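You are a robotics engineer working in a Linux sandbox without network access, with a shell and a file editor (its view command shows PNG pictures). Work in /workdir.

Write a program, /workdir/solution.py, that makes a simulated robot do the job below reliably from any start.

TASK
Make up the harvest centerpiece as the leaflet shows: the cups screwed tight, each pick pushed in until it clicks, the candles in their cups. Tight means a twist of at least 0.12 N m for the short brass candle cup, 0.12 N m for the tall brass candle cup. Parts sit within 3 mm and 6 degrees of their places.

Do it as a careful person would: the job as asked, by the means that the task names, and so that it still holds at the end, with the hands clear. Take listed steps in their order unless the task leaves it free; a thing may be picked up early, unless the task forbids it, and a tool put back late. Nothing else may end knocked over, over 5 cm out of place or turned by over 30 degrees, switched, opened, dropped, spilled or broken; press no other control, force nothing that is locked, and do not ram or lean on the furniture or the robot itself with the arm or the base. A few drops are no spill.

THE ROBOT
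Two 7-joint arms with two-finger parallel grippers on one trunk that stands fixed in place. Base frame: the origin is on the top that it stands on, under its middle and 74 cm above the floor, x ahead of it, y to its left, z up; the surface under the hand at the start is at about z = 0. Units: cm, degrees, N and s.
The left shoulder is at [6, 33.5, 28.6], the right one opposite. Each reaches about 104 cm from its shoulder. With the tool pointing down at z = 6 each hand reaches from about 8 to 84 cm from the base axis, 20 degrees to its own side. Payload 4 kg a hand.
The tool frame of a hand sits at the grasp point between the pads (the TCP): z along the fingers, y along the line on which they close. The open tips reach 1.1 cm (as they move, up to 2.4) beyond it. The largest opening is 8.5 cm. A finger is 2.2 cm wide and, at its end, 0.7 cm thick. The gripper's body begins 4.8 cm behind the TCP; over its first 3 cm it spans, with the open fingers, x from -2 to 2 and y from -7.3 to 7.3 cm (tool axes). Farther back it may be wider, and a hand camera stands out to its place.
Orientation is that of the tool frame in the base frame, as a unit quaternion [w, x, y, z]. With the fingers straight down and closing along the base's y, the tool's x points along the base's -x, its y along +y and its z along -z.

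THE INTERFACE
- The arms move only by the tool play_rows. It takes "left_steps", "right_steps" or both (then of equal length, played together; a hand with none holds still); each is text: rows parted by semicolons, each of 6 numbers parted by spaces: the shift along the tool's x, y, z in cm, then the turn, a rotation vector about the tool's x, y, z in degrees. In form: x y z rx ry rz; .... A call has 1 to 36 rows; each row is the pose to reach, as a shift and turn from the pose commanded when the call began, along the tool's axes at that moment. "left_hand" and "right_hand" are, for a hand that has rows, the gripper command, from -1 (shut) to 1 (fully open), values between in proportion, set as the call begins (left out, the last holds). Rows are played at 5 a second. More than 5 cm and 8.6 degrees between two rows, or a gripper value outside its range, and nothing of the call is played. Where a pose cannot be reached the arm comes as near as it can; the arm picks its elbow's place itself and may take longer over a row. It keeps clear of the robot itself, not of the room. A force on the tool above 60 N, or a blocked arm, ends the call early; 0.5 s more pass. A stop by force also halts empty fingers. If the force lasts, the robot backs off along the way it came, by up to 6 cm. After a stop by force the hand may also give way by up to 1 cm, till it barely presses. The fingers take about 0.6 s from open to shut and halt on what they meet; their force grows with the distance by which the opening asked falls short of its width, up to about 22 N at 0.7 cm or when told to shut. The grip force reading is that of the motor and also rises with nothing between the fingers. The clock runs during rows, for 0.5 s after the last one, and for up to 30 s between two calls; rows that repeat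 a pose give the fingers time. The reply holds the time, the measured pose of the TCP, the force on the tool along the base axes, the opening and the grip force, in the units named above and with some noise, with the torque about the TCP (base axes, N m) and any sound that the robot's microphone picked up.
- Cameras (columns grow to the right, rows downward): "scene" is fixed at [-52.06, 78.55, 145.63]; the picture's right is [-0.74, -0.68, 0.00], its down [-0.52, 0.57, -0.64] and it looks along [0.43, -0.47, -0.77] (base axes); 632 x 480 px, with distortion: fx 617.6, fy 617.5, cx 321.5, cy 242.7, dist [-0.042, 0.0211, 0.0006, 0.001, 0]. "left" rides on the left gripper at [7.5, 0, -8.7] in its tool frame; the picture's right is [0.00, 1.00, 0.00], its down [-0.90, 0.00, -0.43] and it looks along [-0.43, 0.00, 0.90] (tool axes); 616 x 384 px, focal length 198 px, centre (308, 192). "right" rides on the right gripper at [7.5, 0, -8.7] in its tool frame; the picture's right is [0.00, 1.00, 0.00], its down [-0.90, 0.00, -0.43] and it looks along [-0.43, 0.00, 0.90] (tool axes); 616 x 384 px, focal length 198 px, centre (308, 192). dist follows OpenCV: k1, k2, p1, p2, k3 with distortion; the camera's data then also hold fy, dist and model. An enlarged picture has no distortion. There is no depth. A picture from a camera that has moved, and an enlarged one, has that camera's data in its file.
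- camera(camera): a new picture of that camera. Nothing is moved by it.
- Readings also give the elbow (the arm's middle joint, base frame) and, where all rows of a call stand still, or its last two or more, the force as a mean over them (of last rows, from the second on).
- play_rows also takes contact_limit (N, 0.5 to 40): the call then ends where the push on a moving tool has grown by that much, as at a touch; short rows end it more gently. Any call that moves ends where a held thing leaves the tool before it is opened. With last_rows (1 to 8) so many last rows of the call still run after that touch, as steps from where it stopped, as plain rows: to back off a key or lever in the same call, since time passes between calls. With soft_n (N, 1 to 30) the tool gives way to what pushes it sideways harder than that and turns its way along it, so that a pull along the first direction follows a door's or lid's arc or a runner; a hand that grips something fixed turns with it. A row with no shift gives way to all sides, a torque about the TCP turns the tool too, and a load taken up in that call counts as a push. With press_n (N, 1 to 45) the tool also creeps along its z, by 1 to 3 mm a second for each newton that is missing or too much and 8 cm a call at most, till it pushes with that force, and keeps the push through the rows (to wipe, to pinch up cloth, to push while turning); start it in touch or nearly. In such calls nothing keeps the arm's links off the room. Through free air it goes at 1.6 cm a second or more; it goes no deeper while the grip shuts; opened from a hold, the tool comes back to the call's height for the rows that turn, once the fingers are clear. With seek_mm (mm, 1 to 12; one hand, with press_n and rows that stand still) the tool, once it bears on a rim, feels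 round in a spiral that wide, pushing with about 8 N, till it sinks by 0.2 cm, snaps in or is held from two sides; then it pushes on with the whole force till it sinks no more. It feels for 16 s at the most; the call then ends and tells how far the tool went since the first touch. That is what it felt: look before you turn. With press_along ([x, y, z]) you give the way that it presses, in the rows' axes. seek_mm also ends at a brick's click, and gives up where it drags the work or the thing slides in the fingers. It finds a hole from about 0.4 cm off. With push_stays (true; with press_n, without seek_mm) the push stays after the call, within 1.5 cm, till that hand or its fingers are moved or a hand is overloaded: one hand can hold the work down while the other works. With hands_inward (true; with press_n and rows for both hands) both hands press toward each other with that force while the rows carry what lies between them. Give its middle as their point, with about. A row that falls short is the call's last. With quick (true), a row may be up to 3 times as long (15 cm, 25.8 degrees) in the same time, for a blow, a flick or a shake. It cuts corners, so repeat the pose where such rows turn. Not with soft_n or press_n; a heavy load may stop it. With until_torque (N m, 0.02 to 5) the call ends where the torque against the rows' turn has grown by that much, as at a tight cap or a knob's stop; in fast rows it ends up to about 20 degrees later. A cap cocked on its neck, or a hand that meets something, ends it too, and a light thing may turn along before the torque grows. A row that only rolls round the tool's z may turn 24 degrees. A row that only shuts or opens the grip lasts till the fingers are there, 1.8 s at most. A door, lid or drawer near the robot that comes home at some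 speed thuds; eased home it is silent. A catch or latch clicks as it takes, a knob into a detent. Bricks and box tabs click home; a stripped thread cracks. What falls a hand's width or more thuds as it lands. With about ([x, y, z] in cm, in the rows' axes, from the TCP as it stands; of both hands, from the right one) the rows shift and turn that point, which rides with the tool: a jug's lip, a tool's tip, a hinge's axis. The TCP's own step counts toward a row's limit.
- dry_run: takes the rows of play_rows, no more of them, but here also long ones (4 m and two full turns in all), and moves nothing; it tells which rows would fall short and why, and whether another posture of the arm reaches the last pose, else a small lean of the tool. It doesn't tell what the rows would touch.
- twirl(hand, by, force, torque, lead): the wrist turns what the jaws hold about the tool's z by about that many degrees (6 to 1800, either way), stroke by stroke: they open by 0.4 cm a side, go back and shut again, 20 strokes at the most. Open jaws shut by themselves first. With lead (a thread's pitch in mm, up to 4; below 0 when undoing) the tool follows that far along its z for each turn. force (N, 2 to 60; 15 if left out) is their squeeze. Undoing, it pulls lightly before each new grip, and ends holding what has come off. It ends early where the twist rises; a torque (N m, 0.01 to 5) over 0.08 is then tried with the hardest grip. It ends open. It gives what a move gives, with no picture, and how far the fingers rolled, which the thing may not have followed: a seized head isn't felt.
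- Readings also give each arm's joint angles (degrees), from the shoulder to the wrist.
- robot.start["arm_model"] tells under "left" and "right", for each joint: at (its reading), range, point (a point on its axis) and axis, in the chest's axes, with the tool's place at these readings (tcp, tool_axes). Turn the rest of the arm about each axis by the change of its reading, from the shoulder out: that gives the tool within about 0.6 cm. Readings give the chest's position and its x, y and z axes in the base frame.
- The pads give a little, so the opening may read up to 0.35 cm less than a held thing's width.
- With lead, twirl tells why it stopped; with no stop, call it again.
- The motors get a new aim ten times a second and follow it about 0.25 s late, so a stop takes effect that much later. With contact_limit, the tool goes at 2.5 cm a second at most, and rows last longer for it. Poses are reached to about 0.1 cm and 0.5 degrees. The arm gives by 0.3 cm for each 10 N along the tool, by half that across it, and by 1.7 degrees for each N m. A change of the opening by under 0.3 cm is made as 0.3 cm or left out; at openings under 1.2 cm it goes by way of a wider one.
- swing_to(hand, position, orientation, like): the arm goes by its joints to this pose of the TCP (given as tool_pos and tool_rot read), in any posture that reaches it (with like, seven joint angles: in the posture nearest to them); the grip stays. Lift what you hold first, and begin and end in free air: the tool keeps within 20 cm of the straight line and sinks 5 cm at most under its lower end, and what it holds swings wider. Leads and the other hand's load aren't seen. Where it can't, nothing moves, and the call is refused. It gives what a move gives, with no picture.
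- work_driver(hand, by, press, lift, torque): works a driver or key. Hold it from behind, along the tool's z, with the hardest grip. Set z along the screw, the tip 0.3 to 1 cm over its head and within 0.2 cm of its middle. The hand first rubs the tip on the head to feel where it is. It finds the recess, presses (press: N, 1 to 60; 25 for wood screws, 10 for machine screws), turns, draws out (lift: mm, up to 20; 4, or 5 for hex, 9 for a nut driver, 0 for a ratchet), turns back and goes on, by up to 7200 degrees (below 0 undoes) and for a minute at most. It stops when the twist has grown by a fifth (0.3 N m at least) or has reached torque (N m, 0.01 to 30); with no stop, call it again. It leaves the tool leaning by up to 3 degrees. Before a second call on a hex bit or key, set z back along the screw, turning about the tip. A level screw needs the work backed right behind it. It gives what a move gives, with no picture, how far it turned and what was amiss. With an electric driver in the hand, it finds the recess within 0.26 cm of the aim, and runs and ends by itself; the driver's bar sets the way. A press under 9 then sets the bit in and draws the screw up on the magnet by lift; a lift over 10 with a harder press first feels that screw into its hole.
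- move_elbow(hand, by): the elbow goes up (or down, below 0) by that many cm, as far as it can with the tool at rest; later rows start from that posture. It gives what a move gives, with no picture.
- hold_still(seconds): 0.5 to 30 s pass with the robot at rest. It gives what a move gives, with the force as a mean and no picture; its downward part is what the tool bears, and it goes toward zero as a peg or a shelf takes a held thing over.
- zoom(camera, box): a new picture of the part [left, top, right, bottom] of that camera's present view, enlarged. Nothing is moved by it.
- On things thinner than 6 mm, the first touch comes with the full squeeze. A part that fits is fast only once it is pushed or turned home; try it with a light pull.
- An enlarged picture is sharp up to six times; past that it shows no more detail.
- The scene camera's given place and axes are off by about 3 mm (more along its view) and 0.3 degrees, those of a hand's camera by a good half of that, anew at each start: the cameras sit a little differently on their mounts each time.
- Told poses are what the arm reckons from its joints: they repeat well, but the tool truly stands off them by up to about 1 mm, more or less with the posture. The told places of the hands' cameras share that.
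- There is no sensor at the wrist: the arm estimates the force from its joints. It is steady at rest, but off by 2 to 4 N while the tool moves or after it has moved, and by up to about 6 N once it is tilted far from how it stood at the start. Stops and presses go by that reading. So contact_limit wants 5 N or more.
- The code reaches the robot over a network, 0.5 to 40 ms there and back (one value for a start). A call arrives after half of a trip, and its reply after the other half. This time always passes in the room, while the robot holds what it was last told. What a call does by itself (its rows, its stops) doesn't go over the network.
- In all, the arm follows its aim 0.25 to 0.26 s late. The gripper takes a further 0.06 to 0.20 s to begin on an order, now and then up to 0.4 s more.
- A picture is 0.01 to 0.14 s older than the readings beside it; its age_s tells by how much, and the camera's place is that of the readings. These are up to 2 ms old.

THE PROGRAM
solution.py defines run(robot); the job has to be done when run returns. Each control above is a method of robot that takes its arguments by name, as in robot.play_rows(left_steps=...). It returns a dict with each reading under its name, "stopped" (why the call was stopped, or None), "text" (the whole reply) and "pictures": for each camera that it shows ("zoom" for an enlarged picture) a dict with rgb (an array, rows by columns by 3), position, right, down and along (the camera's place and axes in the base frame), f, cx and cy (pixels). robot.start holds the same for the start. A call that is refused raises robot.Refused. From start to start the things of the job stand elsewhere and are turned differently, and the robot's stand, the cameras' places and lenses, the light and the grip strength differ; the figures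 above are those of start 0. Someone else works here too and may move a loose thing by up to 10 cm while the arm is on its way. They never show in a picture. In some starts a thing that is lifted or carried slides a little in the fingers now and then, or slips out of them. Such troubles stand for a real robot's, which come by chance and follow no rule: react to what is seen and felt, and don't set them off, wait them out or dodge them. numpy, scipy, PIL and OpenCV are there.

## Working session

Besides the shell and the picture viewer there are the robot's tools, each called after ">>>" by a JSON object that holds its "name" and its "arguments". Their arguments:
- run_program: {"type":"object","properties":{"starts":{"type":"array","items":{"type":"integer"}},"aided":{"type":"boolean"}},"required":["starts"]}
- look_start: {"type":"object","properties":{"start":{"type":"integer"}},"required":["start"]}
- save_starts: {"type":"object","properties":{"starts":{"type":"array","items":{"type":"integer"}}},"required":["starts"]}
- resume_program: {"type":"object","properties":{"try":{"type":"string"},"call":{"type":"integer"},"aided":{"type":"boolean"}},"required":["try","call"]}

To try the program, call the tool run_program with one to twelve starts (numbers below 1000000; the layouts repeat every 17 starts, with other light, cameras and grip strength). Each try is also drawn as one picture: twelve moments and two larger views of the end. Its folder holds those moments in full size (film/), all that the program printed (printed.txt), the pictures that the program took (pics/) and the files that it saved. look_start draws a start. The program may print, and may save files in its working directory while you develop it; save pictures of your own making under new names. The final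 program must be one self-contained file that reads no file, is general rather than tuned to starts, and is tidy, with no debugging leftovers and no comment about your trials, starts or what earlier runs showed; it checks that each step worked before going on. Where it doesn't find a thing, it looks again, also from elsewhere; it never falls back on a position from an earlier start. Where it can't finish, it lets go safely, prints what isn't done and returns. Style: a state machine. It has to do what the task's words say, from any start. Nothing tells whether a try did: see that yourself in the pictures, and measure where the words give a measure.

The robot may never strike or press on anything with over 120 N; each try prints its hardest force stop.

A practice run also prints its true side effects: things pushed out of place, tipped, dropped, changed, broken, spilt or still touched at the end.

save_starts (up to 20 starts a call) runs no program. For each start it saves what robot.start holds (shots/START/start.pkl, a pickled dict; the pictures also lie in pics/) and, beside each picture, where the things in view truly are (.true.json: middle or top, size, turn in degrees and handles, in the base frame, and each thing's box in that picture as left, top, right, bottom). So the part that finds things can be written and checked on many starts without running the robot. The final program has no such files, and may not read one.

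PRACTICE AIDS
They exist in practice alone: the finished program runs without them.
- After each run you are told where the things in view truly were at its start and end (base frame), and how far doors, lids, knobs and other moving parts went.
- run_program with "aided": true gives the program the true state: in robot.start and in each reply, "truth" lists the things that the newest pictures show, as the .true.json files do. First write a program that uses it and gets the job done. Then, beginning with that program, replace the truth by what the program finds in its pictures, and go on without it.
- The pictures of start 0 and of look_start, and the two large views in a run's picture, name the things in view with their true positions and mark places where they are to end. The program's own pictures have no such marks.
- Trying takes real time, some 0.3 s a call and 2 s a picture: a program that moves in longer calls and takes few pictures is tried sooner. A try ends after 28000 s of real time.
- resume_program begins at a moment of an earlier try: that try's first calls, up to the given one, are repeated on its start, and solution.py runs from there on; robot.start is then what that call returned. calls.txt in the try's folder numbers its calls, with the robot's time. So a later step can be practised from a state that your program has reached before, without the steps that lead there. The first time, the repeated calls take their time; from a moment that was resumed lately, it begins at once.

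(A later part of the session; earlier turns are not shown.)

```bash
cd /workdir; cat src/80_job.py
```

```text
# ---------------------------------------------------------------- the state machine

class State(Enum):
    SURVEY = auto()
    CHOOSE = auto()
    APPROACH = auto()
    GRASP = auto()
    LIFT = auto()
    CARRY = auto()
    AIM = auto()
    ENTER = auto()
    SCREW = auto()
    UNSCREW = auto()
    CLICK = auto()
    PUSH = auto()
    STAND = auto()
    CHECK = auto()
    RECOVER = auto()
    LET_GO = auto()
    FINISH = auto()


# Places, headings and leans from which the hand cameras together see the whole table.
LOOKOUTS = {"left": (((24, 50, 35), 170, 0), ((36, 26, 38), -170, -30), ((26, 20, 35), -120, 0)),
            "right": (((24, 2, 35), 150, 0), ((38, -7, 38), -170, -30), ((28, -23, 35), -150, 0))}
TWIST = 0.22            # N m, safely over the 0.12 that counts as tight
TRIES_PER_SEAT, TRIES_PER_HOLD, TRIES_IN_ALL = 9, 5, 30


class Job:
    """Each state is a method that does one step, checks it and names the next state."""

    def __init__(self, robot):
        self.arms = Arm.pair(robot)
        self.scene = Scene()
        self.planner = Planner(self.arms, self.scene)
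        self.sight = Sight(self.arms, self.scene)
        self.plan, self.hold, self.put = Plan(), None, None
        self.troubles, self.fumbles, self.failed = Counter(), 0, None
        self.surveyed = False

    def run(self):
        state = State.SURVEY
        while state is not None:
            try:
                state = getattr(self, state.name.lower())()
            except Trouble as trouble:
                self.note(trouble)
                self.failed, state = state, State.RECOVER

    # ------------------------------------------------------------ shared by the states

    @property
    def arm(self):
        return self.plan.arm

    @property
    def berth(self):
        return self.plan.rest or self.scene.berth(self.plan.seat)

    @property
    def held(self):
        return self.hold.part(self.arm.place, self.arm.axes)

    def note(self, trouble):
        print(trouble)
        self.troubles[self.plan.seat] += 1
        self.fumbles += 1

    def space(self, arm):
        return self.scene.space() + body(arm.other.chain, arm.other.joints)

    def park(self, arm):
        goal = np.append(PARKED[:6], np.clip(arm.joints[6], -120, 120))
        if np.abs(goal - arm.joints).max() > 3:
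            arm.swing(goal, self.space(arm))

    def reach(self, stance):
        """Bring the hand to the top of a stance's way down."""
        if np.isinf(stance.cost):
            raise Trouble(f"no arm has room to go on with the {self.plan.seat.kind.name}")
        self.park(self.arm.other)
        self.arm.reach(stance.top, stance.axes, self.space(self.arm))

    def take_hold(self, hold):
        self.hold, self.arm.clicked = hold, False
        self.arm.load = [tuple(ball) for ball in Part(hold.kind, hold.foot, hold.axis).balls()] if hold else ()

    def gripping(self, kind):
        return 0.6 * kind.width < self.arm.opening < kind.width + 0.6

    def measure_hold(self):
        if not self.gripping(self.hold.kind):
            raise Trouble(f"the {self.hold.kind.name} has left the fingers")
        self.take_hold(self.sight.held(self.arm, self.hold, self.fumbles > 0 or not self.plan.part.upright))

    def press(self, force, **options):
        return self.arm.move(rest=6, press_n=force, press_along=list(self.arm.axes.T @ -UP), **options)

    def release(self):
        """Open the fingers, note where the part stays and draw the hand up."""
        arm, plan = self.arm, self.plan
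        arm.fingers(self.hold.kind.width + LET_GO_BY)
        if plan.rest:
            self.scene.loose.append(Part(self.hold.kind, plan.rest.foot))
        else:
            self.scene.seated.append(plan.seat)
        self.take_hold(None)
        arm.go(arm.place + self.put.rise * UP, within=0.5, step=1)

    def fastening(self):
        if self.plan.rest:
            return State.STAND
        return {"cup": State.SCREW, "pick": State.CLICK, "candle": State.STAND}[self.hold.kind.family]

    def open_seats(self):
        """The seats of the earliest leaflet picture that is not yet done."""
        cups = [seat.u for seat in self.scene.seated if seat.kind.family == "cup"]
        empty = [seat for seat in SEATS if seat not in self.scene.seated and self.troubles[seat] < TRIES_PER_SEAT
                 and (seat.kind.family != "candle" or seat.u in cups)]
        return [seat for seat in empty if seat.stage == empty[0].stage]

    def lookouts(self, arm):
        """Postures for a survey; after repeated troubles they are shifted and turned, each time differently."""
        again = max(self.troubles[self.plan.seat] - 1, 0)
        shift, turn = spin(UP, 137 * again) @ [6, 0, 0], 35 * (-1) ** again
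        for place, heading, lean in LOOKOUTS[arm.side]:
            shares = np.array([1, 0.5, 0]) * (again > 0)
            q, room = arm.chain.inverse(place + np.outer(shares, shift), attitude(heading + shares * turn, lean))
            yield from q[(room > 3) & (arm.gaps(q, self.space(arm)) > 0.5)][:1]

    def calibrate(self, arm):
        """Roll the camera round over the board to learn how it sits on the hand."""
        self.park(arm.other)
        spots = self.scene.board.point([(u, v, 21) for u in (0, -4, 4, 8) for v in (0, 4)])
        postures = [arm.chain.inverse(spot, attitude(0))[0][0] for spot in spots]
        rolls = [np.array([np.append(q[:6], roll) for roll in (-100, 0, 100)]) for q in postures]
        rolls = max(rolls, key=lambda q: min(arm.gaps(q, self.space(arm)).min(), 3, (143 - q[0, 3]) / 2))
        views = []
        for posture in sorted(rolls, key=lambda q: -q[6] * arm.joints[6]):
            arm.swing(posture, self.space(arm))
            views.append(self.sight.board_view(arm))
        self.sight.calibrate(arm, views)

    # ------------------------------------------------------------ the states

    def survey(self):
        """Look over the whole table with both hand cameras."""
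        views = []
        for arm in self.arms if self.scene.board is None else ():
            arm.go(np.append(arm.place[:2], max(arm.place[2], 34)), within=2, step=4)
        for arm in self.arms:
            self.park(arm.other)
            for posture in self.lookouts(arm):
                arm.swing(posture, self.space(arm))
                if not arm.load and arm.opening < 8:
                    arm.fingers(8.5)
                views += self.sight.overview(arm)
        self.sight.read_table(views, [self.hold.kind] if self.hold else [])
        for arm in self.arms[::-1]:
            if not self.sight.calibrated(arm):
                self.calibrate(arm)
        self.surveyed = True
        return State.CARRY if self.hold else State.CHOOSE

    def choose(self):
        seats = self.open_seats()
        if not seats:
            self.plan = Plan()
            return State.FINISH if self.surveyed else State.SURVEY
        self.plan, self.surveyed = self.planner.choose(seats), False
        if np.isinf(self.plan.cost):
            raise Trouble(f"no {self.plan.seat.kind.name} is seen within reach")
        return State.APPROACH

    def approach(self):
        """Hover over the part and measure where it is now."""
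        part, take = self.plan.part, self.plan.take
        self.arm.fingers(part.kind.width + OPEN_BY)
        self.reach(take)
        before = Part(part.kind, part.foot, part.axis)
        self.sight.locate(self.arm, part)
        if np.abs(part.balls() - before.balls()).max() > 1.0:
            self.note(f"the {part.kind.name} is not quite where it seemed to be")
            return State.CHOOSE
        carried_along(take, before, part)
        return State.GRASP

    def grasp(self):
        arm, part, take = self.arm, self.plan.part, self.plan.take
        arm.go(take.top, take.axes, within=0.15)
        touched = arm.move(take.place, take.axes, step=0.5, contact_limit=12)["stopped"]
        if np.linalg.norm(arm.place - take.place) > 0.6:
            raise Trouble(f"the fingers do not get down to the {part.kind.name}")
        arm.go(arm.place + 0.3 * UP if touched else take.place, take.axes, within=0.1)
        arm.fingers(0)
        if not self.gripping(part.kind):
            raise Trouble(f"the fingers did not close on the {part.kind.name}")
        self.scene.take(part)
        self.take_hold(Hold.of(part, arm.place, arm.axes).centred())
        self.put, self.fumbles = take, 0
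        return self.fastening() if self.berth.holds(part) else State.LIFT

    def lift(self):
        self.arm.go(self.arm.place + self.put.rise * UP, within=0.5, step=1)
        self.measure_hold()
        return State.CARRY

    def carry(self):
        """Take the part to its berth, or to a rest if it won't go there as it is held."""
        self.put = self.planner.placing(self.arm, self.hold, self.berth)
        if np.isinf(self.put.cost) or self.fumbles == TRIES_PER_HOLD - 2:
            self.note(f"the {self.hold.kind.name} needs a new grip")
            rests = self.planner.rests(self.hold.kind, self.arm.place)
            self.plan.rest, self.put = self.planner.resting(self.arm, self.hold, rests)
        self.reach(self.put)
        return State.AIM

    def aim(self):
        """Measure the held part and its seat, and line them up."""
        arm, put = self.arm, self.put
        self.measure_hold()
        if not self.plan.rest:
            self.sight.measure_board(arm, self.plan.seat, self.hold)
        berth = self.berth
        place, axes = self.hold.standing(berth.foot, arm.axes)
        if np.linalg.norm(place - put.place) > 2:
            raise Trouble(f"the {self.hold.kind.name} has turned in the fingers")
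        put.place, put.axes = place, axes
        arm.go(place + (berth.mouth + 0.6 - berth.foot[2]) * UP, axes, within=0.05, step=0.6, contact_limit=10)
        return State.ENTER

    def enter(self):
        """Lower the part through the mouth; where it stops on the rim, feel round for the hole."""
        berth, put = self.berth, self.put
        inside = (berth.mouth + berth.foot[2] + berth.play) / 2
        for _ in range(2):
            self.arm.move(put.place + (berth.play - 0.15) * UP, put.axes, step=0.3, contact_limit=7)
            if self.held.foot[2] < inside:
                break
        else:
            self.press(8, seek_mm=5)
        if self.held.foot[2] > inside or not self.gripping(self.hold.kind):
            raise Trouble(f"the {self.hold.kind.name} does not go in")
        return self.fastening()

    def screw(self):
        """Turn the cup down its stud till the twist rises, then try the twist once more."""
        arm, kind, rolled = self.arm, self.hold.kind, 0.0
        self.press(5)
        self.centre_on(self.held)
        while rolled < 1.7 * THREAD_ANGLE:
            reply = arm.call("twirl", hand=arm.side, by=1300, force=20, torque=TWIST, lead=PITCH)
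            turn = abs(reply["fingers rolled"])
            rolled += turn
            if turn < 45:
                if rolled < 0.85 * THREAD_ANGLE or "twist" not in (reply["stopped"] or ""):
                    break
                self.release()
                return State.CHECK
        raise Trouble(f"the {kind.name} is not tight after {rolled:.0f} degrees")

    def centre_on(self, cup):
        """Take a new grip if the cup does not stand on the axis about which the hand turns."""
        arm, kind = self.arm, cup.kind
        place = cup.at(kind.grip)
        if np.linalg.norm((place - arm.place) * [1, 1, 0.5]) > 0.2 or angle_between(arm.axes[:, 2], -UP) > 2:
            arm.fingers(kind.width + LET_GO_BY)
            arm.go(place, upright_frame(-arm.axes[:, 2]).T @ arm.axes, within=0.06, step=0.3)
            arm.fingers(0)
            self.take_hold(Hold.of(cup, arm.place, arm.axes))

    def unscrew(self):
        """Turn a cup that would not come tight off its stud again."""
        arm, kind = self.arm, self.hold.kind
        for _ in range(3):
            arm.call("twirl", hand=arm.side, by=-1300, force=30, lead=-PITCH)
            if self.gripping(kind):
                return State.LIFT
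        raise Trouble(f"the {kind.name} does not come off its stud")

    def click(self):
        """Push the pick in, harder and harder, till it is heard to click or slides in the fingers."""
        arm = self.arm
        for force in (10, 14, 18, 21):
            if not arm.clicked and self.held.foot[2] > self.berth.foot[2] - 0.6:
                self.press(force)
        clicked = arm.clicked
        self.press(8)
        self.release()
        return State.CHECK if clicked else State.PUSH

    def push(self):
        """Press a stiff pick home from above with shut fingers."""
        plan = self.planner.pushing(self.plan.seat)
        self.plan, stance = plan, plan.take
        self.reach(stance)
        self.arm.fingers(0)
        self.arm.move(stance.place, stance.axes, step=0.3, contact_limit=7)
        for force in (20, 28, 36, 45):
            if not self.arm.clicked and self.arm.place[2] > stance.place[2] - 1.2:
                self.press(force)
        self.arm.go(stance.top, stance.axes, within=0.5, step=1)
        self.arm.fingers(6)
        return State.CHECK

    def stand(self):
        self.press(6)
        if abs(self.held.foot[2] - self.berth.foot[2]) > 0.9:
            raise Trouble(f"the {self.hold.kind.name} does not come to stand")
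        self.release()
        return State.CHECK

    def check(self):
        """Look at the part that was just let go."""
        if self.plan.rest:
            self.sight.locate(self.arm, self.scene.loose[-1])
        else:
            self.sight.confirm(self.arm, self.plan.seat)
        return State.CHOOSE

    def recover(self):
        """Get clear after a trouble.  What is still in the fingers stays there."""
        arm, seat = self.arm, self.plan.seat
        worn_out = sum(self.troubles.values()) > TRIES_IN_ALL or self.troubles[None] > 3
        if self.failed is State.SCREW and not worn_out:
            return State.UNSCREW
        if self.hold and not self.gripping(self.hold.kind):
            self.take_hold(None)
        if self.failed in (State.PUSH, State.CHECK) and seat in self.scene.seated and not self.plan.rest:
            self.scene.seated.remove(seat)
        if arm and arm.place[2] < 25:
            with suppress(Trouble):
                if self.failed is State.GRASP:
                    arm.fingers(seat.kind.width + OPEN_BY)
                arm.move(arm.place + 5 * UP, step=1)
        if self.hold and (worn_out or self.fumbles >= TRIES_PER_HOLD):
            return State.LET_GO
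        if worn_out:
            return State.FINISH
        return State.CARRY if self.hold and self.failed is State.ENTER else State.SURVEY

    def let_go(self):
        """Lower a part that can't be placed onto a free spot of the table, and leave it there."""
        arm, hold = self.arm, self.hold
        with suppress(Trouble):
            self.reach(self.planner.resting(arm, hold, self.planner.table_spots(arm.place))[1])
        self.take_hold(None)
        for _ in range(4):
            if arm.move(arm.place - 20 * UP, step=0.6, contact_limit=8)["stopped"]:
                break
        arm.fingers(hold.kind.width + OPEN_BY)
        raise Trouble(f"the {hold.kind.name} was put down on the table")

    def finish(self):
        for arm in self.arms:
            with suppress(Trouble):
                self.park(arm)
        missing = [seat.kind.name for seat in SEATS if seat not in self.scene.seated]
        print("not done: " + ", ".join(missing) if missing else "the centerpiece is done")


def run(robot):
    Job(robot).run()
```

```bash
cd /workdir; cat src/40_things.py src/60_plan.py
```

```text
# ---------------------------------------------------------------- the things of the job

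@dataclass(frozen=True)
class Kind:
    """A kind of part.  All are round about an axis that runs from the foot to the top."""
    name: str
    family: str
    colour: str
    outline: tuple      # (height above the foot, radius)
    grip: float         # height above the foot at which the fingers take it
    width: float        # opening that the fingers read there

    @property
    def height(self):
        return self.outline[-1][0]

    @property
    def radius(self):
        return max(r for _, r in self.outline)

    @property
    def profile(self):
        """Heights and radii along the outline, from the axis back to the axis, in short steps."""
        corners = np.array([(0, 0), *self.outline, (self.height, 0)], float)
        steps = [np.linspace(a, b, int(np.linalg.norm(b - a) / 0.3) + 1, endpoint=False)
                 for a, b in zip(corners, corners[1:])]
        return np.vstack(steps + [corners[-1]]).T

    @property
    def body(self):
        """The heights between which it has its colour."""
        return self.zones[-1][0], self.height - (0.9 if self.outline is PUMPKIN else 0)

    @property
    def rings(self):
        """Circles that show as edges although they are not on the outline."""
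        return {"cup": ((self.height, 1.5), (self.height - 0.2, 1.1)), "eyelet": ((self.height, 0.35),)}.get(self.family, ())

    @property
    def zones(self):
        """From which height to which the outline has which colour, and how far it strays from the true one."""
        if self.family == "pick":
            return (0, 2.8, "green", 0), (3.6, 99, self.colour, 0.12)
        return ((0, 99, self.colour, 0),)

    def radius_at(self, height):
        return np.interp(height, *np.transpose(self.outline))


STEM = ((0, 0.05), (0.36, 0.28), (2.4, 0.28))
PUMPKIN = STEM + ((3.1, 0.6), (3.7, 1.55), (4.15, 2.0), (5.1, 2.2), (5.9, 2.12), (6.67, 1.42), (6.8, 0.35), (7.7, 0.2))
PEONY = STEM + ((3.1, 0.6), (4.0, 1.2), (4.4, 1.8), (5.4, 2.22), (6.25, 1.92), (6.8, 1.2), (7.2, 0.6))
TAPER = ((0, 0.92), (0.2, 1.0), (2.5, 1.05), (13.6, 0.88), (14.8, 0.32))
SHORT_CUP = Kind("short cup", "cup", "gold",
                 ((0, 1.5), (0.25, 1.5), (0.65, 0.82), (1.4, 0.72), (1.8, 1.37), (3.9, 1.41), (4.2, 1.5)), 3.5, 2.88)
TALL_CUP = Kind("tall cup", "cup", "gold",
                ((0, 1.5), (0.25, 1.5), (0.65, 0.82), (2.1, 0.66), (2.8, 1.1), (3.5, 0.7), (4.2, 1.37), (6.3, 1.41),
                 (6.6, 1.5)), 5.9, 2.88)
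LEAF = Kind("leaf pick", "pick", "green",
            STEM + ((2.45, 0.7), (3.3, 0.85), (4.4, 1.2), (6.2, 1.55), (8, 1.25), (9.6, 0.3)), 5.9, 3.45)
YELLOW_PUMPKIN = Kind("yellow pumpkin", "pick", "gold", PUMPKIN, 5.8, 4.11)
ORANGE_PUMPKIN = Kind("orange pumpkin", "pick", "orange", PUMPKIN, 5.8, 4.11)
PURPLE_PEONY = Kind("purple peony", "pick", "purple", PEONY, 5.9, 4.2)
PINK_PEONY = Kind("pink peony", "pick", "red", PEONY, 5.9, 4.2)
RED_CANDLE = Kind("red candle", "candle", "red", TAPER, 11.0, 1.8)
CREAM_CANDLE = Kind("cream candle", "candle", "cream", TAPER, 11.0, 1.8)
EYELET = Kind("eyelet", "eyelet", "gold", ((0, 0.78), (0.03, 0.78)), 0, 0)


@dataclass(frozen=True)
class Seat:
    """A place on the board: u runs along it to the right, v across it to the back."""
    stage: int          # number of the leaflet's picture
    kind: Kind
    u: float
    v: float
    mouth: float        # height of the stud's top, the eyelet or the cup's rim
    floor: float        # height of the part's foot when it is home


BOARD_TOP = 3.0
PITCH, THREAD_ANGLE = 1.25, 1080        # mm a turn, and degrees from the first touch till a cup is down
PLAY = {"cup": 0.38, "pick": 0.7, "candle": 0.0}
SEATS = (Seat(2, SHORT_CUP, -12, 2.2, 3.8, 3.0), Seat(2, SHORT_CUP, 12, 2.2, 3.8, 3.0),
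         Seat(3, TALL_CUP, 0, 2.2, 3.8, 3.0),
         Seat(4, LEAF, -6, 2.7, 3.1, 0.6), Seat(4, LEAF, 6, 2.7, 3.1, 0.6),
         Seat(5, YELLOW_PUMPKIN, 4.7, -2.8, 3.1, 0.6), Seat(5, ORANGE_PUMPKIN, -14, -2.8, 3.1, 0.6),
         Seat(6, PINK_PEONY, -4.7, -2.8, 3.1, 0.6), Seat(6, PURPLE_PEONY, 14, -2.8, 3.1, 0.6),
         Seat(7, CREAM_CANDLE, -12, 2.2, 7.2, 5.0), Seat(7, RED_CANDLE, 0, 2.2, 9.6, 7.4),
         Seat(7, CREAM_CANDLE, 12, 2.2, 7.2, 5.0))


@dataclass(eq=False)
class Part:
    kind: Kind
    foot: np.ndarray
    axis: np.ndarray = field(default_factory=UP.copy)

    def at(self, height):
        return self.foot + np.multiply.outer(height, self.axis)

    @property
    def upright(self):
        return self.axis[2] > 0.9

    def balls(self):
        heights = np.arange(0.6, self.kind.height, 0.9)
        radii = np.minimum(self.kind.radius_at(heights), np.minimum(heights, self.kind.height - heights) + 0.6)
        return np.column_stack([self.at(heights), radii])

    def space(self):
        r = self.kind.radius
        return Space(rods=[(self.at(r), self.at(self.kind.height - (0.5 if self.kind.family == "cup" else 1) * r), r)])

    def screen(self):
        """What it hides, drawn closer than its space."""
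        return Space(rods=[(ball[:3], ball[:3], ball[3] + 0.15) for ball in self.balls()])


@dataclass
class Hold:
    """Where a part lies in the tool frame."""
    kind: Kind
    foot: np.ndarray
    axis: np.ndarray

    @classmethod
    def of(cls, part, place, axes):
        return cls(part.kind, axes.T @ (part.foot - place), axes.T @ part.axis)

    def part(self, place, axes):
        return Part(self.kind, place + axes @ self.foot, axes @ self.axis)

    def centred(self):
        """The hold once the fingers have closed: midway between them and along their pads."""
        grip = self.foot + self.kind.grip * self.axis
        axis = unit(self.axis * [1, 0, 1])
        return Hold(self.kind, grip * [1, 0, 1] - self.kind.grip * axis, axis)

    def standing(self, foot, axes):
        """Tool poses near the given axes, which differ only in heading, that stand the part upright on `foot`."""
        first = np.reshape(axes, (-1, 3, 3))[0]
        axes = axes @ first.T @ upright_frame(first @ self.axis).T @ first
        return foot - axes @ self.foot, axes


@dataclass
class Berth:
    """Where a part's foot is to stand."""
    foot: np.ndarray
    mouth: float            # height of the rim that the foot passes on its way there
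    play: float = 0.0       # how much higher it stops till it is turned or pushed home
    threaded: bool = False

    def holds(self, part):
        return part.upright and np.linalg.norm((part.foot - self.foot)[:2]) < 0.8


@dataclass(eq=False)
class Block:
    """A box that stands on the table: the board or a holder."""
    size: tuple
    pose: np.ndarray    # x, y and turn

    @property
    def axes(self):
        return spin(UP, self.pose[2])

    def point(self, local):
        return np.asarray(local, float) @ self.axes.T + [*self.pose[:2], 0]

    def space(self):
        half = np.array(self.size) / 2
        return Space(boxes=[(self.point([0, 0, half[2]]), self.axes, half)])

    def screen(self):
        return self.space()


class Leaflet(Block):
    """The leaflet's stand: a tent whose front leans back."""

    def space(self):
        half = np.array(self.size) / 2
        slope = np.hypot(15.3, self.size[2]) / 2
        front = self.axes @ spin([1, 0, 0], 60)
        return Space(boxes=[(self.point([0, -2, half[2]]), front, np.array([half[0], slope, 0.7])),
                            (self.point([0, 7.5, half[2]]), self.axes, np.array([half[0], 2.2, half[2]]))])


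BOARD_SIZE, LEAFLET_SIZE = (35, 11.6, BOARD_TOP), (45, 19.3, 26.5)
# For each family, its holder's size and where the feet stand in it.
HOLDERS = {"pick": ((12.4, 19.6, 2.8), [(u, v, 0.4) for u in (-3.4, 3.4) for v in (-6.8, 0, 6.8)]),
           "candle": ((17, 5.6, 2.6), [(u, 0, 0) for u in (-5.6, 0, 5.6)])}
FRONT_LIMIT, RIGHT_LIMIT = 65.0, -44.0


class Scene:
    """What is known of the table."""

    def __init__(self):
        self.board, self.holders, self.leaflet = None, {}, None
        self.loose, self.seated, self.vacated = [], [], []

    def berth(self, seat):
        family = seat.kind.family
        return Berth(self.board.point([seat.u, seat.v, seat.floor]), seat.mouth, PLAY[family], family == "cup")

    def placed(self, seat):
        return Part(seat.kind, self.berth(seat).foot)

    def slots(self, family):
        holder = self.holders.get(family)
        return [Berth(foot, holder.size[2]) for foot in holder.point(HOLDERS[family][1])] if holder else []

    def free_slots(self, family):
        """The slots out of which a part was taken, at the places measured for those parts."""
        free = []
        for slot in self.slots(family):
            feet = [foot for foot in self.vacated if np.linalg.norm(foot - slot.foot) < 1.5]
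            if feet and all(np.linalg.norm(part.foot - slot.foot) > 2 for part in self.loose):
                free.append(Berth(feet[-1], slot.mouth))
        return free

    def take(self, part):
        self.loose.remove(part)
        if part.upright:
            self.vacated.append(part.foot)

    def things(self, without=None):
        """Everything on the table, but for one loose part or the part in one seat."""
        things = [self.board, self.leaflet, *self.holders.values(), *self.loose]
        things += [self.placed(seat) for seat in self.seated if seat is not without]
        return [thing for thing in things if thing is not None and thing is not without]

    def screens(self, without=None):
        return sum((thing.screen() for thing in self.things(without)), Space())

    def space(self, without=None):
        """The things, inside bounds that keep the arms off the partitions round the table."""
        right = min([RIGHT_LIMIT] + [part.foot[1] - 15 for part in self.loose if part.upright])
        space = POST + Space(bounds=[(UP, 0), ((-1, 0, 0), -FRONT_LIMIT), ((0, 1, 0), right)])
        if self.board is None:
            unseen = Block((50, 200, LEAFLET_SIZE[2]), np.array([FRONT_LIMIT - 20, 0, 0]))
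            return space + unseen.space() + Space(bounds=[(UP, CREAM_CANDLE.height)])
        return sum((thing.space() for thing in self.things(without)), space)


# ---------------------------------------------------------------- choosing how to take and place a part

PARKED = np.array([0, -15, 0, 60, 0, 100, 0.0])
HEADINGS = np.arange(-180, 180, 10.0)
# Angles between the fingers and a part's axis, each with what it costs.
LEANS = {"cup": {0: 0}, "pick": {20: 0, 15: 0.2, 25: 0.3, 30: 0.8, 35: 1.2, 42: 3, 8: 3},
         "candle": {10: 0, 0: 0.3, 18: 0.3, 25: 1, 32: 3}}
HANDOVER_LEANS = {0: 0, 12: 0.5, -12: 0.8, 22: 1, -22: 1.5, 32: 3}
LYING_LEANS = {45: 0.3, 53: 0, 61: 0.3, 70: 0.8, 80: 1.5, -53: 1, -61: 1, -70: 1.3, -80: 2}
OPEN_BY, LET_GO_BY, HOVER = 2.0, 1.5, 1.8
CRAMPED, DETOUR = 5.5, 2.0


@dataclass
class Stance:
    """A tool pose at a part or a berth, and the length of the straight way down to it."""
    cost: float = np.inf
    place: np.ndarray = None
    axes: np.ndarray = None
    rise: float = 0.0

    @property
    def top(self):
        return self.place + self.rise * UP


@dataclass
class Plan:
    cost: float = np.inf
    seat: Seat = None
    arm: Arm = None
    part: Part = None
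    take: Stance = None
    rest: Berth = None      # where the part is stood first, if it can't go straight to its seat


def cheapest(options):
    return min(options, key=lambda option: option.cost)


def best_stance(arm, places, axes, space, opening, rise, sweep=0):
    """Of the tool poses, the one with the most room for the joints and round the arm, there and above."""
    cost = np.zeros(len(places))
    for height in (0, rise / 2, rise):
        q, room = arm.chain.inverse(places + height * UP, axes)
        gaps = clearances(arm.chain, q, space, opening)
        cost += np.exp(-np.maximum(gaps, 0)).sum(axis=1) / 3 + 5 * np.exp(-np.maximum(room, 0) / 6)
        cost[(room < 1.5) | (gaps.min(axis=1) < 0.1)] = np.inf
        if np.isinf(cost).all():
            return Stance()
        for roll in (-sweep, -sweep / 2, sweep / 2, sweep) if sweep and height == 0 else ():
            rolled = q + [0, 0, 0, 0, 0, 0, roll]
            cost += np.exp(-clearances(arm.chain, rolled, space, opening).min(axis=1).clip(-2, 9))
            cost += 2 * (np.abs(rolled[:, 6]) > 172)
    cost += np.abs(q[:, 6] - arm.joints[6]) / 300 + np.maximum(np.abs(q[:, 6]) - 110, 0) / 100
    k = np.argmin(cost)
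    return Stance(cost[k], places[k], axes[k], rise)


def grasps(part, lean):
    """Tool poses that hold a part at this lean: all round a standing one, from above a lying one."""
    kind = part.kind
    if part.upright:
        axes = upright_frame(part.axis) @ attitude(HEADINGS, lean)
        return np.tile(part.at(kind.grip), (len(axes), 1)), axes
    across = unit(np.cross(UP, part.axis))
    axes = np.column_stack([np.cross(across, part.axis), across, part.axis]) @ attitude(180 * (lean < 0), lean)
    height, sink = kind.grip - 0.6, max(-axes[2, 2], 0.1)
    tips = finger_reach(kind.width) * sink + 1.1 * abs(axes[2, 0])
    back = max(tips + 0.2 - kind.radius_at(height), 0) / sink
    return (part.at(height) - back * axes[:, 2])[None], axes[None]


def carried_along(stance, before, after):
    """Move a stance at a part along with that part."""
    turn = upright_frame(before.axis) @ upright_frame(after.axis @ upright_frame(before.axis))
    turn = turn @ upright_frame(before.axis).T
    stance.place = after.foot + turn @ (stance.place - before.foot)
    stance.axes = turn @ stance.axes


class Planner:
    """Picks the arm, the heading and the lean, with the other arm taken to be parked."""

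    def __init__(self, arms, scene):
        self.arms, self.scene = arms, scene

    def space(self, arm, without):
        return self.scene.space(without) + body(arm.other.chain, PARKED)

    def taking(self, arm, part, lean, dislike):
        places, axes = grasps(part, lean)
        top = (part.balls() @ [0, 0, 1, 1]).max()
        rise = max(top - places[0, 2] + 3.4, 4.5)
        stance = best_stance(arm, places, axes, self.space(arm, part), part.kind.width + OPEN_BY, rise)
        stance.cost += dislike
        return stance

    def placing(self, arm, hold, berth, without=None):
        """The stance that stands a held part in a berth, coming down from above its mouth."""
        lean = np.degrees(np.arctan2(-hold.axis[0], -hold.axis[2]))
        places, axes = hold.standing(berth.foot, attitude(HEADINGS, lean))
        rise = max(berth.mouth + HOVER - berth.foot[2], berth.foot[2] + hold.kind.height - places[0, 2] + 3)
        space = self.space(arm, without)
        if space.distance(berth.foot + (berth.mouth - berth.foot[2] + 1.5) * UP) < 0.5:
            return Stance()
        return best_stance(arm, places, axes, space, hold.kind.width + LET_GO_BY, rise, 100 * berth.threaded)

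    def pushing(self, seat):
        """The arm and the stance for a push on the top of a seated part with shut fingers."""
        options = []
        for lean in (0, 10, 20):
            axes = attitude(HEADINGS, lean)
            places = self.scene.placed(seat).at(seat.kind.height) - finger_reach(0) * axes[:, :, 2]
            for arm in self.arms:
                stance = best_stance(arm, places, axes, self.space(arm, seat), 0, 4)
                options.append(Plan(stance.cost + lean / 5, seat, arm, take=stance))
        return cheapest(options)

    def direct(self, part, seat):
        best = Plan(seat=seat)
        if part.upright or part.kind.family != "cup":
            for arm in self.arms:
                for lean, dislike in (LEANS[part.kind.family] if part.upright else LYING_LEANS).items():
                    take = self.taking(arm, part, lean, dislike)
                    if take.cost < best.cost:
                        put = self.placing(arm, Hold.of(part, take.place, take.axes), self.scene.berth(seat), part)
                        best = cheapest([best, Plan(take.cost + put.cost, seat, arm, part, take)])
        return best

    def table_spots(self, near, without=None):
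        """Places on the table between the arms with room round them, the best first."""
        grid = plane(np.arange(8, 40, 2.0), np.arange(-22, 23, 2.0)).reshape(-1, 3)
        space = self.scene.space(without)
        room = Space(space.rods, space.boxes).distance(grid + 2 * UP)
        reach = np.min([np.linalg.norm((grid - arm.chain.shoulder)[:, :2], axis=1) for arm in self.arms], axis=0)
        worth = np.minimum(room, 9) + np.minimum(reach, 29) / 2 - np.linalg.norm(grid - near, axis=1) / 12
        spots = []
        for k in np.argsort(-worth):
            if room[k] > 4 and len(spots) < 8 and all(np.linalg.norm(grid[k] - spot) > 4.5 for spot in spots):
                spots.append(grid[k])
        return [Berth(spot, 1.0) for spot in spots]

    def rests(self, kind, near, without=None):
        """Where a part can stand for a while: a cup on the table, any other in its holder."""
        return self.table_spots(near, without) if kind.family == "cup" else self.scene.free_slots(kind.family)

    def resting(self, arm, hold, berths):
        """The berth in which the held part is stood most easily, and the stance for it."""
        options = [(berth, self.placing(arm, hold, berth)) for berth in berths]
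        return min(options, key=lambda option: option[1].cost, default=(None, Stance()))

    def roundabout(self, part, seat):
        """Stand the part somewhere else, from where an arm can take it straight to its seat."""
        best = Plan(seat=seat)
        takes = [(arm, self.taking(arm, part, lean, dislike)) for arm in self.arms
                 for lean, dislike in (HANDOVER_LEANS if part.upright else LYING_LEANS).items()]
        takes = sorted((t for t in takes if np.isfinite(t[1].cost)), key=lambda t: t[1].cost)[:6]
        pose = part.foot, part.axis
        for berth in self.rests(part.kind, part.foot, part) if takes else ():
            part.foot, part.axis = berth.foot, UP
            onward = self.direct(part, seat).cost + DETOUR
            part.foot, part.axis = pose
            for arm, take in takes:
                if onward + take.cost < best.cost:
                    put = self.placing(arm, Hold.of(part, take.place, take.axes), berth, part)
                    best = cheapest([best, Plan(onward + take.cost + put.cost, seat, arm, part, take, berth)])
        return best

    def choose(self, seats):
        """The easiest way to fill one of the seats; a part that has fallen or is half in goes first."""
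        pairs = [(part, seat) for seat in seats for part in self.scene.loose if part.kind is seat.kind]
        half_in = [(part, seat) for part, seat in pairs if self.scene.berth(seat).holds(part)]
        if half_in:
            return self.direct(*half_in[0])
        pairs = [(part, seat) for part, seat in pairs if not part.upright] or pairs
        best = cheapest([Plan(seat=seats[0])] + [self.direct(part, seat) for part, seat in pairs])
        if best.cost > CRAMPED:
            best = cheapest([best] + [self.roundabout(part, seat) for part, seat in pairs
                                      if part.kind.family == "cup" or not part.upright or np.isinf(best.cost)])
        return best
```

```bash
cd /workdir; cat src/50_view.py src/51_edges.py src/52_fixtures.py
```

```text
# ---------------------------------------------------------------- pictures

# Each colour is a line of (log red/green, log green/blue), counted from the table's grey, and a spread round it.
COLOURS = {"grey": ([(-0.03, -0.06), (0.015, 0.03)], 0.03), "cream": ([(0.06, 0.13), (0.13, 0.28)], 0.025),
           "wood": ([(0.15, 0.19), (0.27, 0.43)], 0.03), "brown": ([(0.24, 0.17), (0.34, 0.42)], 0.035),
           "gold": ([(0.19, 0.55), (0.26, 1.2), (0.42, 2.1), (0.66, 1.6)], 0.075),
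           "orange": ([(0.64, 0.55), (0.8, 1.15)], 0.08), "red": ([(0.32, 0.03), (0.98, 0.12)], 0.065),
           "purple": ([(0.35, -0.35), (0.75, -0.65)], 0.1), "green": ([(-0.1, 0.3), (-0.17, 1.0)], 0.075)}
CHROMA_STEPS = np.arange(-1.28, 2.56, 0.01)


def colour_tables():
    """For each colour, how surely each chroma belongs to it."""
    grid = np.stack(np.meshgrid(CHROMA_STEPS, CHROMA_STEPS, indexing="ij"), axis=-1)
    likeness = {}
    for name, (line, spread) in COLOURS.items():
        line = np.array(line)
        gap = np.min([rod_distance(grid, a, b) for a, b in zip(line, line[1:])], axis=0)
        likeness[name] = (1 + (gap / spread) ** 2 / 6) ** -4
    total = sum(likeness.values()) + 1e-3
    return {name: np.float32(like / total) for name, like in likeness.items()}


COLOUR_TABLES = colour_tables()


def blur(image, sigma):
    return cv2.GaussianBlur(np.asarray(image, np.float32), (0, 0), sigma)


def lookup(image, pixels):
    """The image's values at any array of pixel places."""
    flat = pixels.reshape(-1, 2).astype(np.float32)
    padded = np.zeros((-(-len(flat) // 256) * 256, 2), np.float32)
    padded[:len(flat)] = flat
    values = cv2.remap(image, padded.reshape(-1, 256, 2), None, cv2.INTER_LINEAR, borderMode=cv2.BORDER_REPLICATE)
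    return values.reshape(len(padded), -1)[:len(flat)].reshape(pixels.shape[:-1] + image.shape[2:])


class Eye:
    """A hand camera, with what has been learnt of its mounting and its colour cast."""
    PLACE = np.array([7.5, 0, -8.7])
    AXES = np.column_stack([[0, 1, 0], unit([-0.903, 0, -0.43]), unit([-0.43, 0, 0.903])])

    def __init__(self, arm):
        self.arm = arm
        self.error = np.zeros(6)    # shift and turn in its own axes
        self.calibrated, self.grey = False, None
        picture = arm.robot.start["pictures"][arm.side]
        self.f, self.size = picture["f"], np.array(picture["rgb"].shape[1::-1])

    def picture(self):
        return View(self.arm.call("camera", camera=self.arm.side)["pictures"][self.arm.side], self)

    def zoom(self, middle, share):
        """An enlarged picture of that share of the view's width and height, round a pixel."""
        half = self.size / 2 * np.clip(share, 0.25, 0.98)
        middle = np.clip(middle, half, self.size - half)
        box = np.r_[middle - half, middle + half].tolist()
        return View(self.arm.call("zoom", camera=self.arm.side, box=box)["pictures"]["zoom"], self)

    def look_at(self, points, margin):
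        """An enlarged picture that holds the points with a margin round them."""
        rays = ((np.atleast_2d(points) - self.arm.place) @ self.arm.axes - self.PLACE) @ self.AXES
        low = self.f * ((rays[:, :2] - margin) / rays[:, 2:]).min(axis=0)
        high = self.f * ((rays[:, :2] + margin) / rays[:, 2:]).max(axis=0)
        return self.zoom((self.size + low + high) / 2, ((high - low) / self.size).max())

    def balance(self, views):
        """Take the commonest colour of the table top as grey."""
        grid = plane(np.arange(0, 45, 1.5), np.arange(-40, 60, 1.5))
        self.grey = np.median(np.concatenate([view.sample(view.chroma, grid)[view.sees(grid)] for view in views]), axis=0)

    def blockers(self):
        """The parts of the robot that can be in the way of its view."""
        arm = self.arm
        tip, half = finger_reach(arm.opening), arm.opening / 2
        boxes = [((0, 0, -10), (3.6, 4.5, 3.4))]
        for s in (-1, 1):
            boxes += [((0, s * (half + 0.7), tip - 1.9), (1.15, 0.7, 1.95)),
                      ((0, s * (half * 0.4 + 4.9), tip - 6.7), (2, 3.9 - half * 0.35, 3.3))]
        joints = arm.chain.forward(arm.joints)[2][0]
        return POST + body(arm.other.chain, arm.other.joints) + column(arm.chain) + Space(
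            rods=[(joints[1], joints[3], 5.5)],
            boxes=[(arm.place + arm.axes @ centre, arm.axes, np.array(size)) for centre, size in boxes])


class View:
    """One picture and the geometry that goes with it."""

    def __init__(self, picture, eye):
        self.eye, self.blockers = eye, eye.blockers()
        self.rgb = np.asarray(picture["rgb"], np.float32)
        self.f, self.centre = picture["f"], np.array([picture["cx"], picture["cy"]]) - 0.5
        self.told_place = np.array(picture["position"], float)
        self.told_axes = np.column_stack([picture["right"], picture["down"], picture["along"]])
        logs = np.log(blur(self.rgb, 0.9) + 4)
        self.chroma = logs[..., :2] - logs[..., 1:]
        self.shade = np.log(self.rgb.mean(axis=2) + 8)
        self.softened_images = {}

    @property
    def place(self):
        return self.told_place + self.told_axes @ self.eye.error[:3]

    @property
    def axes(self):
        return self.told_axes @ Rotation.from_rotvec(self.eye.error[3:], degrees=True).as_matrix()

    def project(self, points):
        rel = (points - self.place) @ self.axes
        return self.centre + self.f * rel[..., :2] / np.maximum(rel[..., 2:], 0.01)

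    def scale(self, point):
        """Pixels to a centimetre at that point."""
        return self.f / np.linalg.norm(point - self.place, axis=-1)

    def sees(self, points, more=Space()):
        """Which points lie in the picture with nothing in front of them."""
        pixels = self.project(points)
        seen = ((pixels > 1) & (pixels < np.array(self.rgb.shape[1::-1]) - 2)).all(axis=-1)
        seen[seen] = ~(self.blockers + more).crossed(self.place, points[seen])
        return seen

    def clear(self):
        """1 for the pixels in which the robot does not show, else 0."""
        height, width = self.shade.shape
        rays = plane(np.arange(2, width, 4), np.arange(2, height, 4), self.f) - [*self.centre, 0]
        seen = self.sees(self.place + 50 * unit(rays) @ self.axes.T)
        return cv2.resize(np.float32(ndimage.binary_erosion(seen, iterations=2)).T, (width, height))

    def share(self, colour):
        """For each pixel, how surely it has the colour."""
        index = np.clip(np.rint((self.chroma - self.eye.grey - CHROMA_STEPS[0]) * 100), 0, len(CHROMA_STEPS) - 1)
        return COLOUR_TABLES[colour][tuple(np.moveaxis(index.astype(int), -1, 0))]

    def softened(self, colour, sigma):
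        """The picture, with the colour's share as a fourth channel, blurred by about sigma pixels."""
        step = round(3 * np.log2(sigma))
        if (colour, step) not in self.softened_images:
            self.softened_images[colour, step] = blur(np.dstack([self.rgb, self.share(colour)]), 2 ** (step / 3))
        return self.softened_images[colour, step]

    def sample(self, image, points):
        return lookup(image, self.project(points))


def blend(views, images, points, seen=None):
    """The mean of what the views show at the points, over those that see each."""
    seen = np.array([view.sees(points) for view in views]) if seen is None else seen
    values = np.array([view.sample(image, points) for view, image in zip(views, images)])
    return (values * seen).sum(axis=0) / np.maximum(seen.sum(axis=0), 1)


# ---------------------------------------------------------------- fitting outlines to pictures

def contour(part, camera):
    """The short stretches of a part's outline as seen from a point: starts, ends and outward directions."""
    heights, radii = part.kind.profile
    frame = upright_frame(part.axis)
    eye = (camera - part.foot) @ frame
    ring = spin(UP, np.degrees(np.arctan2(eye[1], eye[0])) + np.linspace(0, 360, 41))[:, :, 0]
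    mesh = radii[:, None, None] * ring + heights[:, None, None] * UP
    normals = unit(np.cross(mesh[:-1, 1:] - mesh[1:, :-1], mesh[1:, 1:] - mesh[:-1, :-1]))
    facing = ((eye - mesh[:-1, :-1]) * normals).sum(axis=-1) > 0
    rising, level = facing[:, 1:] != facing[:, :-1], facing[1:] != facing[:-1]
    stretches = np.concatenate([
        [mesh[:-1, 1:-1][rising], mesh[1:, 1:-1][rising], (normals[:, 1:] + normals[:, :-1])[rising]],
        [mesh[1:-1, :-1][level], mesh[1:-1, 1:][level], (normals[1:] + normals[:-1])[level]]], axis=1)
    rays = stretches[:2].mean(axis=0) + np.geomspace(0.2, 8, 20)[:, None, None] * unit(eye - stretches[0])
    solid = np.interp(rays[..., 2], *np.transpose(part.kind.outline), left=0, right=0)
    stretches = stretches[:, (np.linalg.norm(rays[..., :2], axis=-1) > solid - 0.03).all(axis=0)]
    for height, radius in part.kind.rings if eye[2] > part.kind.height else ():
        circle = radius * ring + height * UP
        outward = ring[1:] if radius > part.kind.radius - 0.1 else -ring[1:]
        stretches = np.concatenate([stretches, [circle[:-1], circle[1:], outward]], axis=1)
    return stretches @ frame.T + np.multiply.outer([1, 1, 0], part.foot)[:, None]


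class Edges:
    """Places at which a view ought to show an edge with a colour on its inner side."""

    def __init__(self, view, stretches, colour, hiding, roughness=0.0):
        starts, ends, outward = stretches
        way = view.project(ends) - view.project(starts)
        seen = view.sees((starts + ends) / 2, hiding) & (np.linalg.norm(way, axis=1) > 1e-3)
        self.view, self.colour, self.roughness = view, colour, roughness
        self.points, way, outward = (starts + ends)[seen] / 2, way[seen], outward[seen]
        self.lengths = np.linalg.norm(way, axis=1) / view.scale(self.points)
        across = unit(way[:, ::-1] * [1, -1])
        sense = ((view.project(self.points + 0.01 * outward) - view.project(self.points)) * across).sum(axis=1)
        self.across = across * np.sign(sense)[:, None]

    def evidence(self, points, width):
        """The contrast, and the step in the colour's share, across each edge if it lay at these points."""
        sigma = max(0.8, max(width, self.roughness) * self.view.scale(self.points.mean(axis=0)))
        image, pixels = self.view.softened(self.colour, sigma), self.view.project(points)
        inner, outer = (lookup(image, pixels + side * sigma * self.across) for side in (-1.3, 1.3))
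        step = inner - outer
        return np.sqrt(np.linalg.norm(step[..., :3], axis=-1) / ((inner + outer)[..., 1] + 40)), step[..., 3]


def part_edges(views, part, hiding, above=0):
    found = []
    for view in views:
        stretches = contour(part, view.place)
        heights = (stretches[:2].mean(axis=0) - part.foot) @ part.axis
        for low, high, colour, roughness in part.kind.zones:
            zone = (heights > max(low, above) - 0.01) & (heights < high)
            found.append(Edges(view, stretches[:, zone], colour, hiding, roughness))
    return [edges for edges in found if len(edges.points)]


def settle(edges, pivot, axes, spread, coarse, fine):
    """The shift and the turn about a pivot that lay the edges best on their pictures.

    `spread` tells how far they are likely to be off along and about the axes.  Motions are sampled
    ever closer round the best one, while the edges are sharpened from `coarse` to `fine`.
    """
    basis = (np.kron(np.eye(2), axes) * spread).T[np.flatnonzero(spread)]
    dice, best, shape = np.random.default_rng(0), np.zeros(len(basis)), 1.3 * np.eye(len(basis))
    for width in [coarse, *np.geomspace(coarse, fine, 2 + len(basis)), fine, fine]:
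        tries = best + np.vstack([0 * best, dice.normal(size=(50 * len(basis), len(basis))) @ shape])
        motions = tries @ basis
        turns = Rotation.from_rotvec(-motions[:, 3:], degrees=True).as_matrix()
        scores = -0.3 * np.log1p(tries ** 2).sum(axis=1)
        for e in edges:
            moved = (e.points - pivot) @ turns + pivot + motions[:, None, :3]
            scores += sum(e.evidence(moved, width)) @ e.lengths * (0.5 if e.roughness else 1)
        elite = tries[np.argsort(-scores)[:len(tries) // 8]]
        best = elite[0]
        shape = np.linalg.qr(np.vstack([(elite - best) / np.sqrt(len(elite)), 0.3 * shape]), mode="r")
    return (best @ basis)[:3], Rotation.from_rotvec((best @ basis)[3:], degrees=True).as_matrix()


def match(edges, width=0.1):
    """The mean contrast and the mean colour step along the edges; both fade where little of them is seen."""
    length = sum(e.lengths.sum() for e in edges)
    return sum((np.array(e.evidence(e.points, width)) @ e.lengths for e in edges), np.zeros(2)) / max(length, 4)


def fit_part(views, part, hiding, spread, coarse, fine=0.03, axes=np.eye(3)):
    """The part, moved to where its outline fits the views best."""
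    pivot = part.at(part.kind.grip)
    shift, turn = settle(part_edges(views, part, hiding), pivot, axes, spread, coarse, fine)
    return Part(part.kind, pivot + shift + turn @ (part.foot - pivot), turn @ part.axis)


# ---------------------------------------------------------------- finding the leaflet, the board and the holders

TABLE_XS, TABLE_YS = np.arange(-8, 56, 0.5), np.arange(-58, 72, 0.5)
EYELETS = np.array([(seat.u, seat.v, BOARD_TOP) for seat in SEATS if seat.kind.family == "pick"])


def find_leaflet(views):
    """The leaning plane on which the views agree about a print, slid along till its dark photograph fits."""
    prints = [np.clip(blur(view.shade, 1.5) - blur(view.shade, 5), -0.12, 0.12) * view.clear() for view in views]
    darks = [np.clip(np.median(view.shade) - view.shade, 0, 0.8) for view in views]

    def face(pose, across, up):
        return Leaflet(LEAFLET_SIZE, pose).point(plane(across, up) @ spin([1, 0, 0], 60).T - [0, LEAFLET_SIZE[1] / 2, 0])

    def agreement(pose):
        points = face(pose, np.arange(-21, 22.0), np.arange(0.5, 30))
        values = np.array([view.sample(image, points) for view, image in zip(views, prints)])
        return (values.sum(axis=0) ** 2 - (values ** 2).sum(axis=0)).sum()

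    def photograph(pose):
        inside, beside = (blend(views, darks, face(pose, across, np.arange(3, 8.0))).mean()
                          for across in (np.arange(2, 19.5), [-1.5, -0.5, 0.5, 20.5, 21.5, 22.5]))
        return inside - beside

    pose = max((np.array([x, y, turn]) for x in np.arange(40, 62.0) for y in (-5, 10, 25)
                for turn in np.arange(-120, -59, 2.5)), key=agreement)
    for reach in (35, 4):
        along = np.append(spin(UP, pose[2])[:2, 0], 0)
        pose = max(pose + np.outer(np.arange(-reach, reach, 0.7), along), key=photograph)
        pose = max((pose + [x, 0, turn] for x in np.arange(-2.5, 2.6, 0.5) for turn in range(-4, 5)), key=agreement)
    return Leaflet(LEAFLET_SIZE, pose)


def find_block(inside, around, size):
    """The rectangle of that size with most of one table map inside it and of another round it, and its score."""
    best = (None, -np.inf)
    reach = np.ceil(np.hypot(*size[:2]) / 2) + 2
    offsets = plane(*[np.arange(-reach, reach + 0.1, 0.5)] * 2)
    for turn in np.arange(-180, 0, min(50 / max(size[:2]), 15)):
        beyond = (np.abs(offsets @ spin(UP, turn))[..., :2] - np.array(size[:2]) / 2).max(axis=-1)
        core, ring = np.clip(0.5 - beyond * 2, 0, 1), 1.0 * ((beyond > 0.4) & (beyond < 2))
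        score = sum(cv2.filter2D(np.float32(image), -1, mask / mask.sum(), borderType=cv2.BORDER_CONSTANT)
                    for image, mask in ((inside, core), (around, ring))) - 1
        i, j = np.unravel_index(np.argmax(score), score.shape)
        if score[i, j] > best[1]:
            best = Block(size, np.array([TABLE_XS[i], TABLE_YS[j], turn])), score[i, j]
    return best


def hole_likeness(view, pixels_per_cm):
    """High where a small dark spot lies in a brighter ring."""
    return blur(view.shade, 0.55 * pixels_per_cm) - blur(view.shade, 0.17 * pixels_per_cm)


def turn_board(views, board):
    """Settle the rough board on its eyelets, which also tell its front from its back."""
    xs = np.arange(-21, 21, 0.15)
    grid = board.point(plane(xs, xs[70:-70], EYELETS[0, 2]))
    likeness = blend(views, [hole_likeness(view, view.scale(board.point([0, 0, 3]))) for view in views], grid)
    likeness = np.float32(np.minimum(likeness, 0.3))
    shifts = plane(np.arange(-2.5, 2.5, 0.12), np.arange(-1.5, 1.5, 0.12)).reshape(-1, 1, 3)
    best = (-np.inf, None)
    for turn in np.add.outer([0, 180], np.arange(-4, 4.1, 0.5)).ravel():
        local = (shifts + EYELETS @ spin(UP, turn).T)[..., :2]
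        scores = lookup(likeness, (local - [xs[0], xs[70]])[..., ::-1] / 0.15).mean(axis=1)
        k = np.argmax(scores)
        if scores[k] > best[0]:
            best = scores[k], np.array([*board.point(shifts[k, 0])[:2], board.pose[2] + turn])
    return Block(BOARD_SIZE, best[1])


def eyelet_pixels(view, board):
    """The eyelets that the view shows, with the pixel at the middle of each hole."""
    found = []
    offsets = plane(*[np.arange(-1.2, 1.21, 0.04)] * 2)
    for local in EYELETS[view.sees(board.point(EYELETS))]:
        points = board.point(local + offsets)
        patch = view.sample(view.shade, points)
        likeness = (blur(patch, 12) - blur(patch, 4)) * (np.linalg.norm(offsets, axis=-1) < 0.75)
        peak = np.unravel_index(np.argmax(likeness), patch.shape)
        middle = offsets[peak]
        for _ in range(3):
            radius = np.linalg.norm(offsets - middle, axis=-1)
            dark, ring = patch[radius < 0.15].mean(), np.percentile(patch[(radius > 0.45) & (radius < 0.6)], 20)
            weight = np.clip((ring - patch) / max(ring - dark, 0.05) * 2.5 - 0.75, 0, 1) * (radius < 0.52)
            middle = np.tensordot(weight, offsets, 2) / max(weight.sum(), 1e-6)
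        if ring - dark > 0.3:
            found.append((local, view.project(board.point(local + middle))))
    return found


def calibrate_eye(eye, views, board):
    """Fit the camera's mounting and the board's pose to the eyelets seen with the hand rolled different ways."""
    sightings = [(view, local, pixel) for view in views for local, pixel in eyelet_pixels(view, board)]
    if len(sightings) < 10:
        raise Trouble("the board's eyelets are not seen")

    def misses(values):
        board.pose, eye.error = values[:3], values[3:]
        pixels = np.array([view.project(board.point(local)) - pixel for view, local, pixel in sightings])
        return np.r_[pixels.ravel() / 0.3, eye.error / 0.2]

    fit = least_squares(misses, np.r_[board.pose, np.zeros(6)], loss="soft_l1", f_scale=1.5, diff_step=1e-5)
    if np.median(np.abs(misses(fit.x)[:-6])) > 2:
        eye.error = np.zeros(6)
        raise Trouble("the eyelets do not fit the board")
    eye.calibrated = True
```

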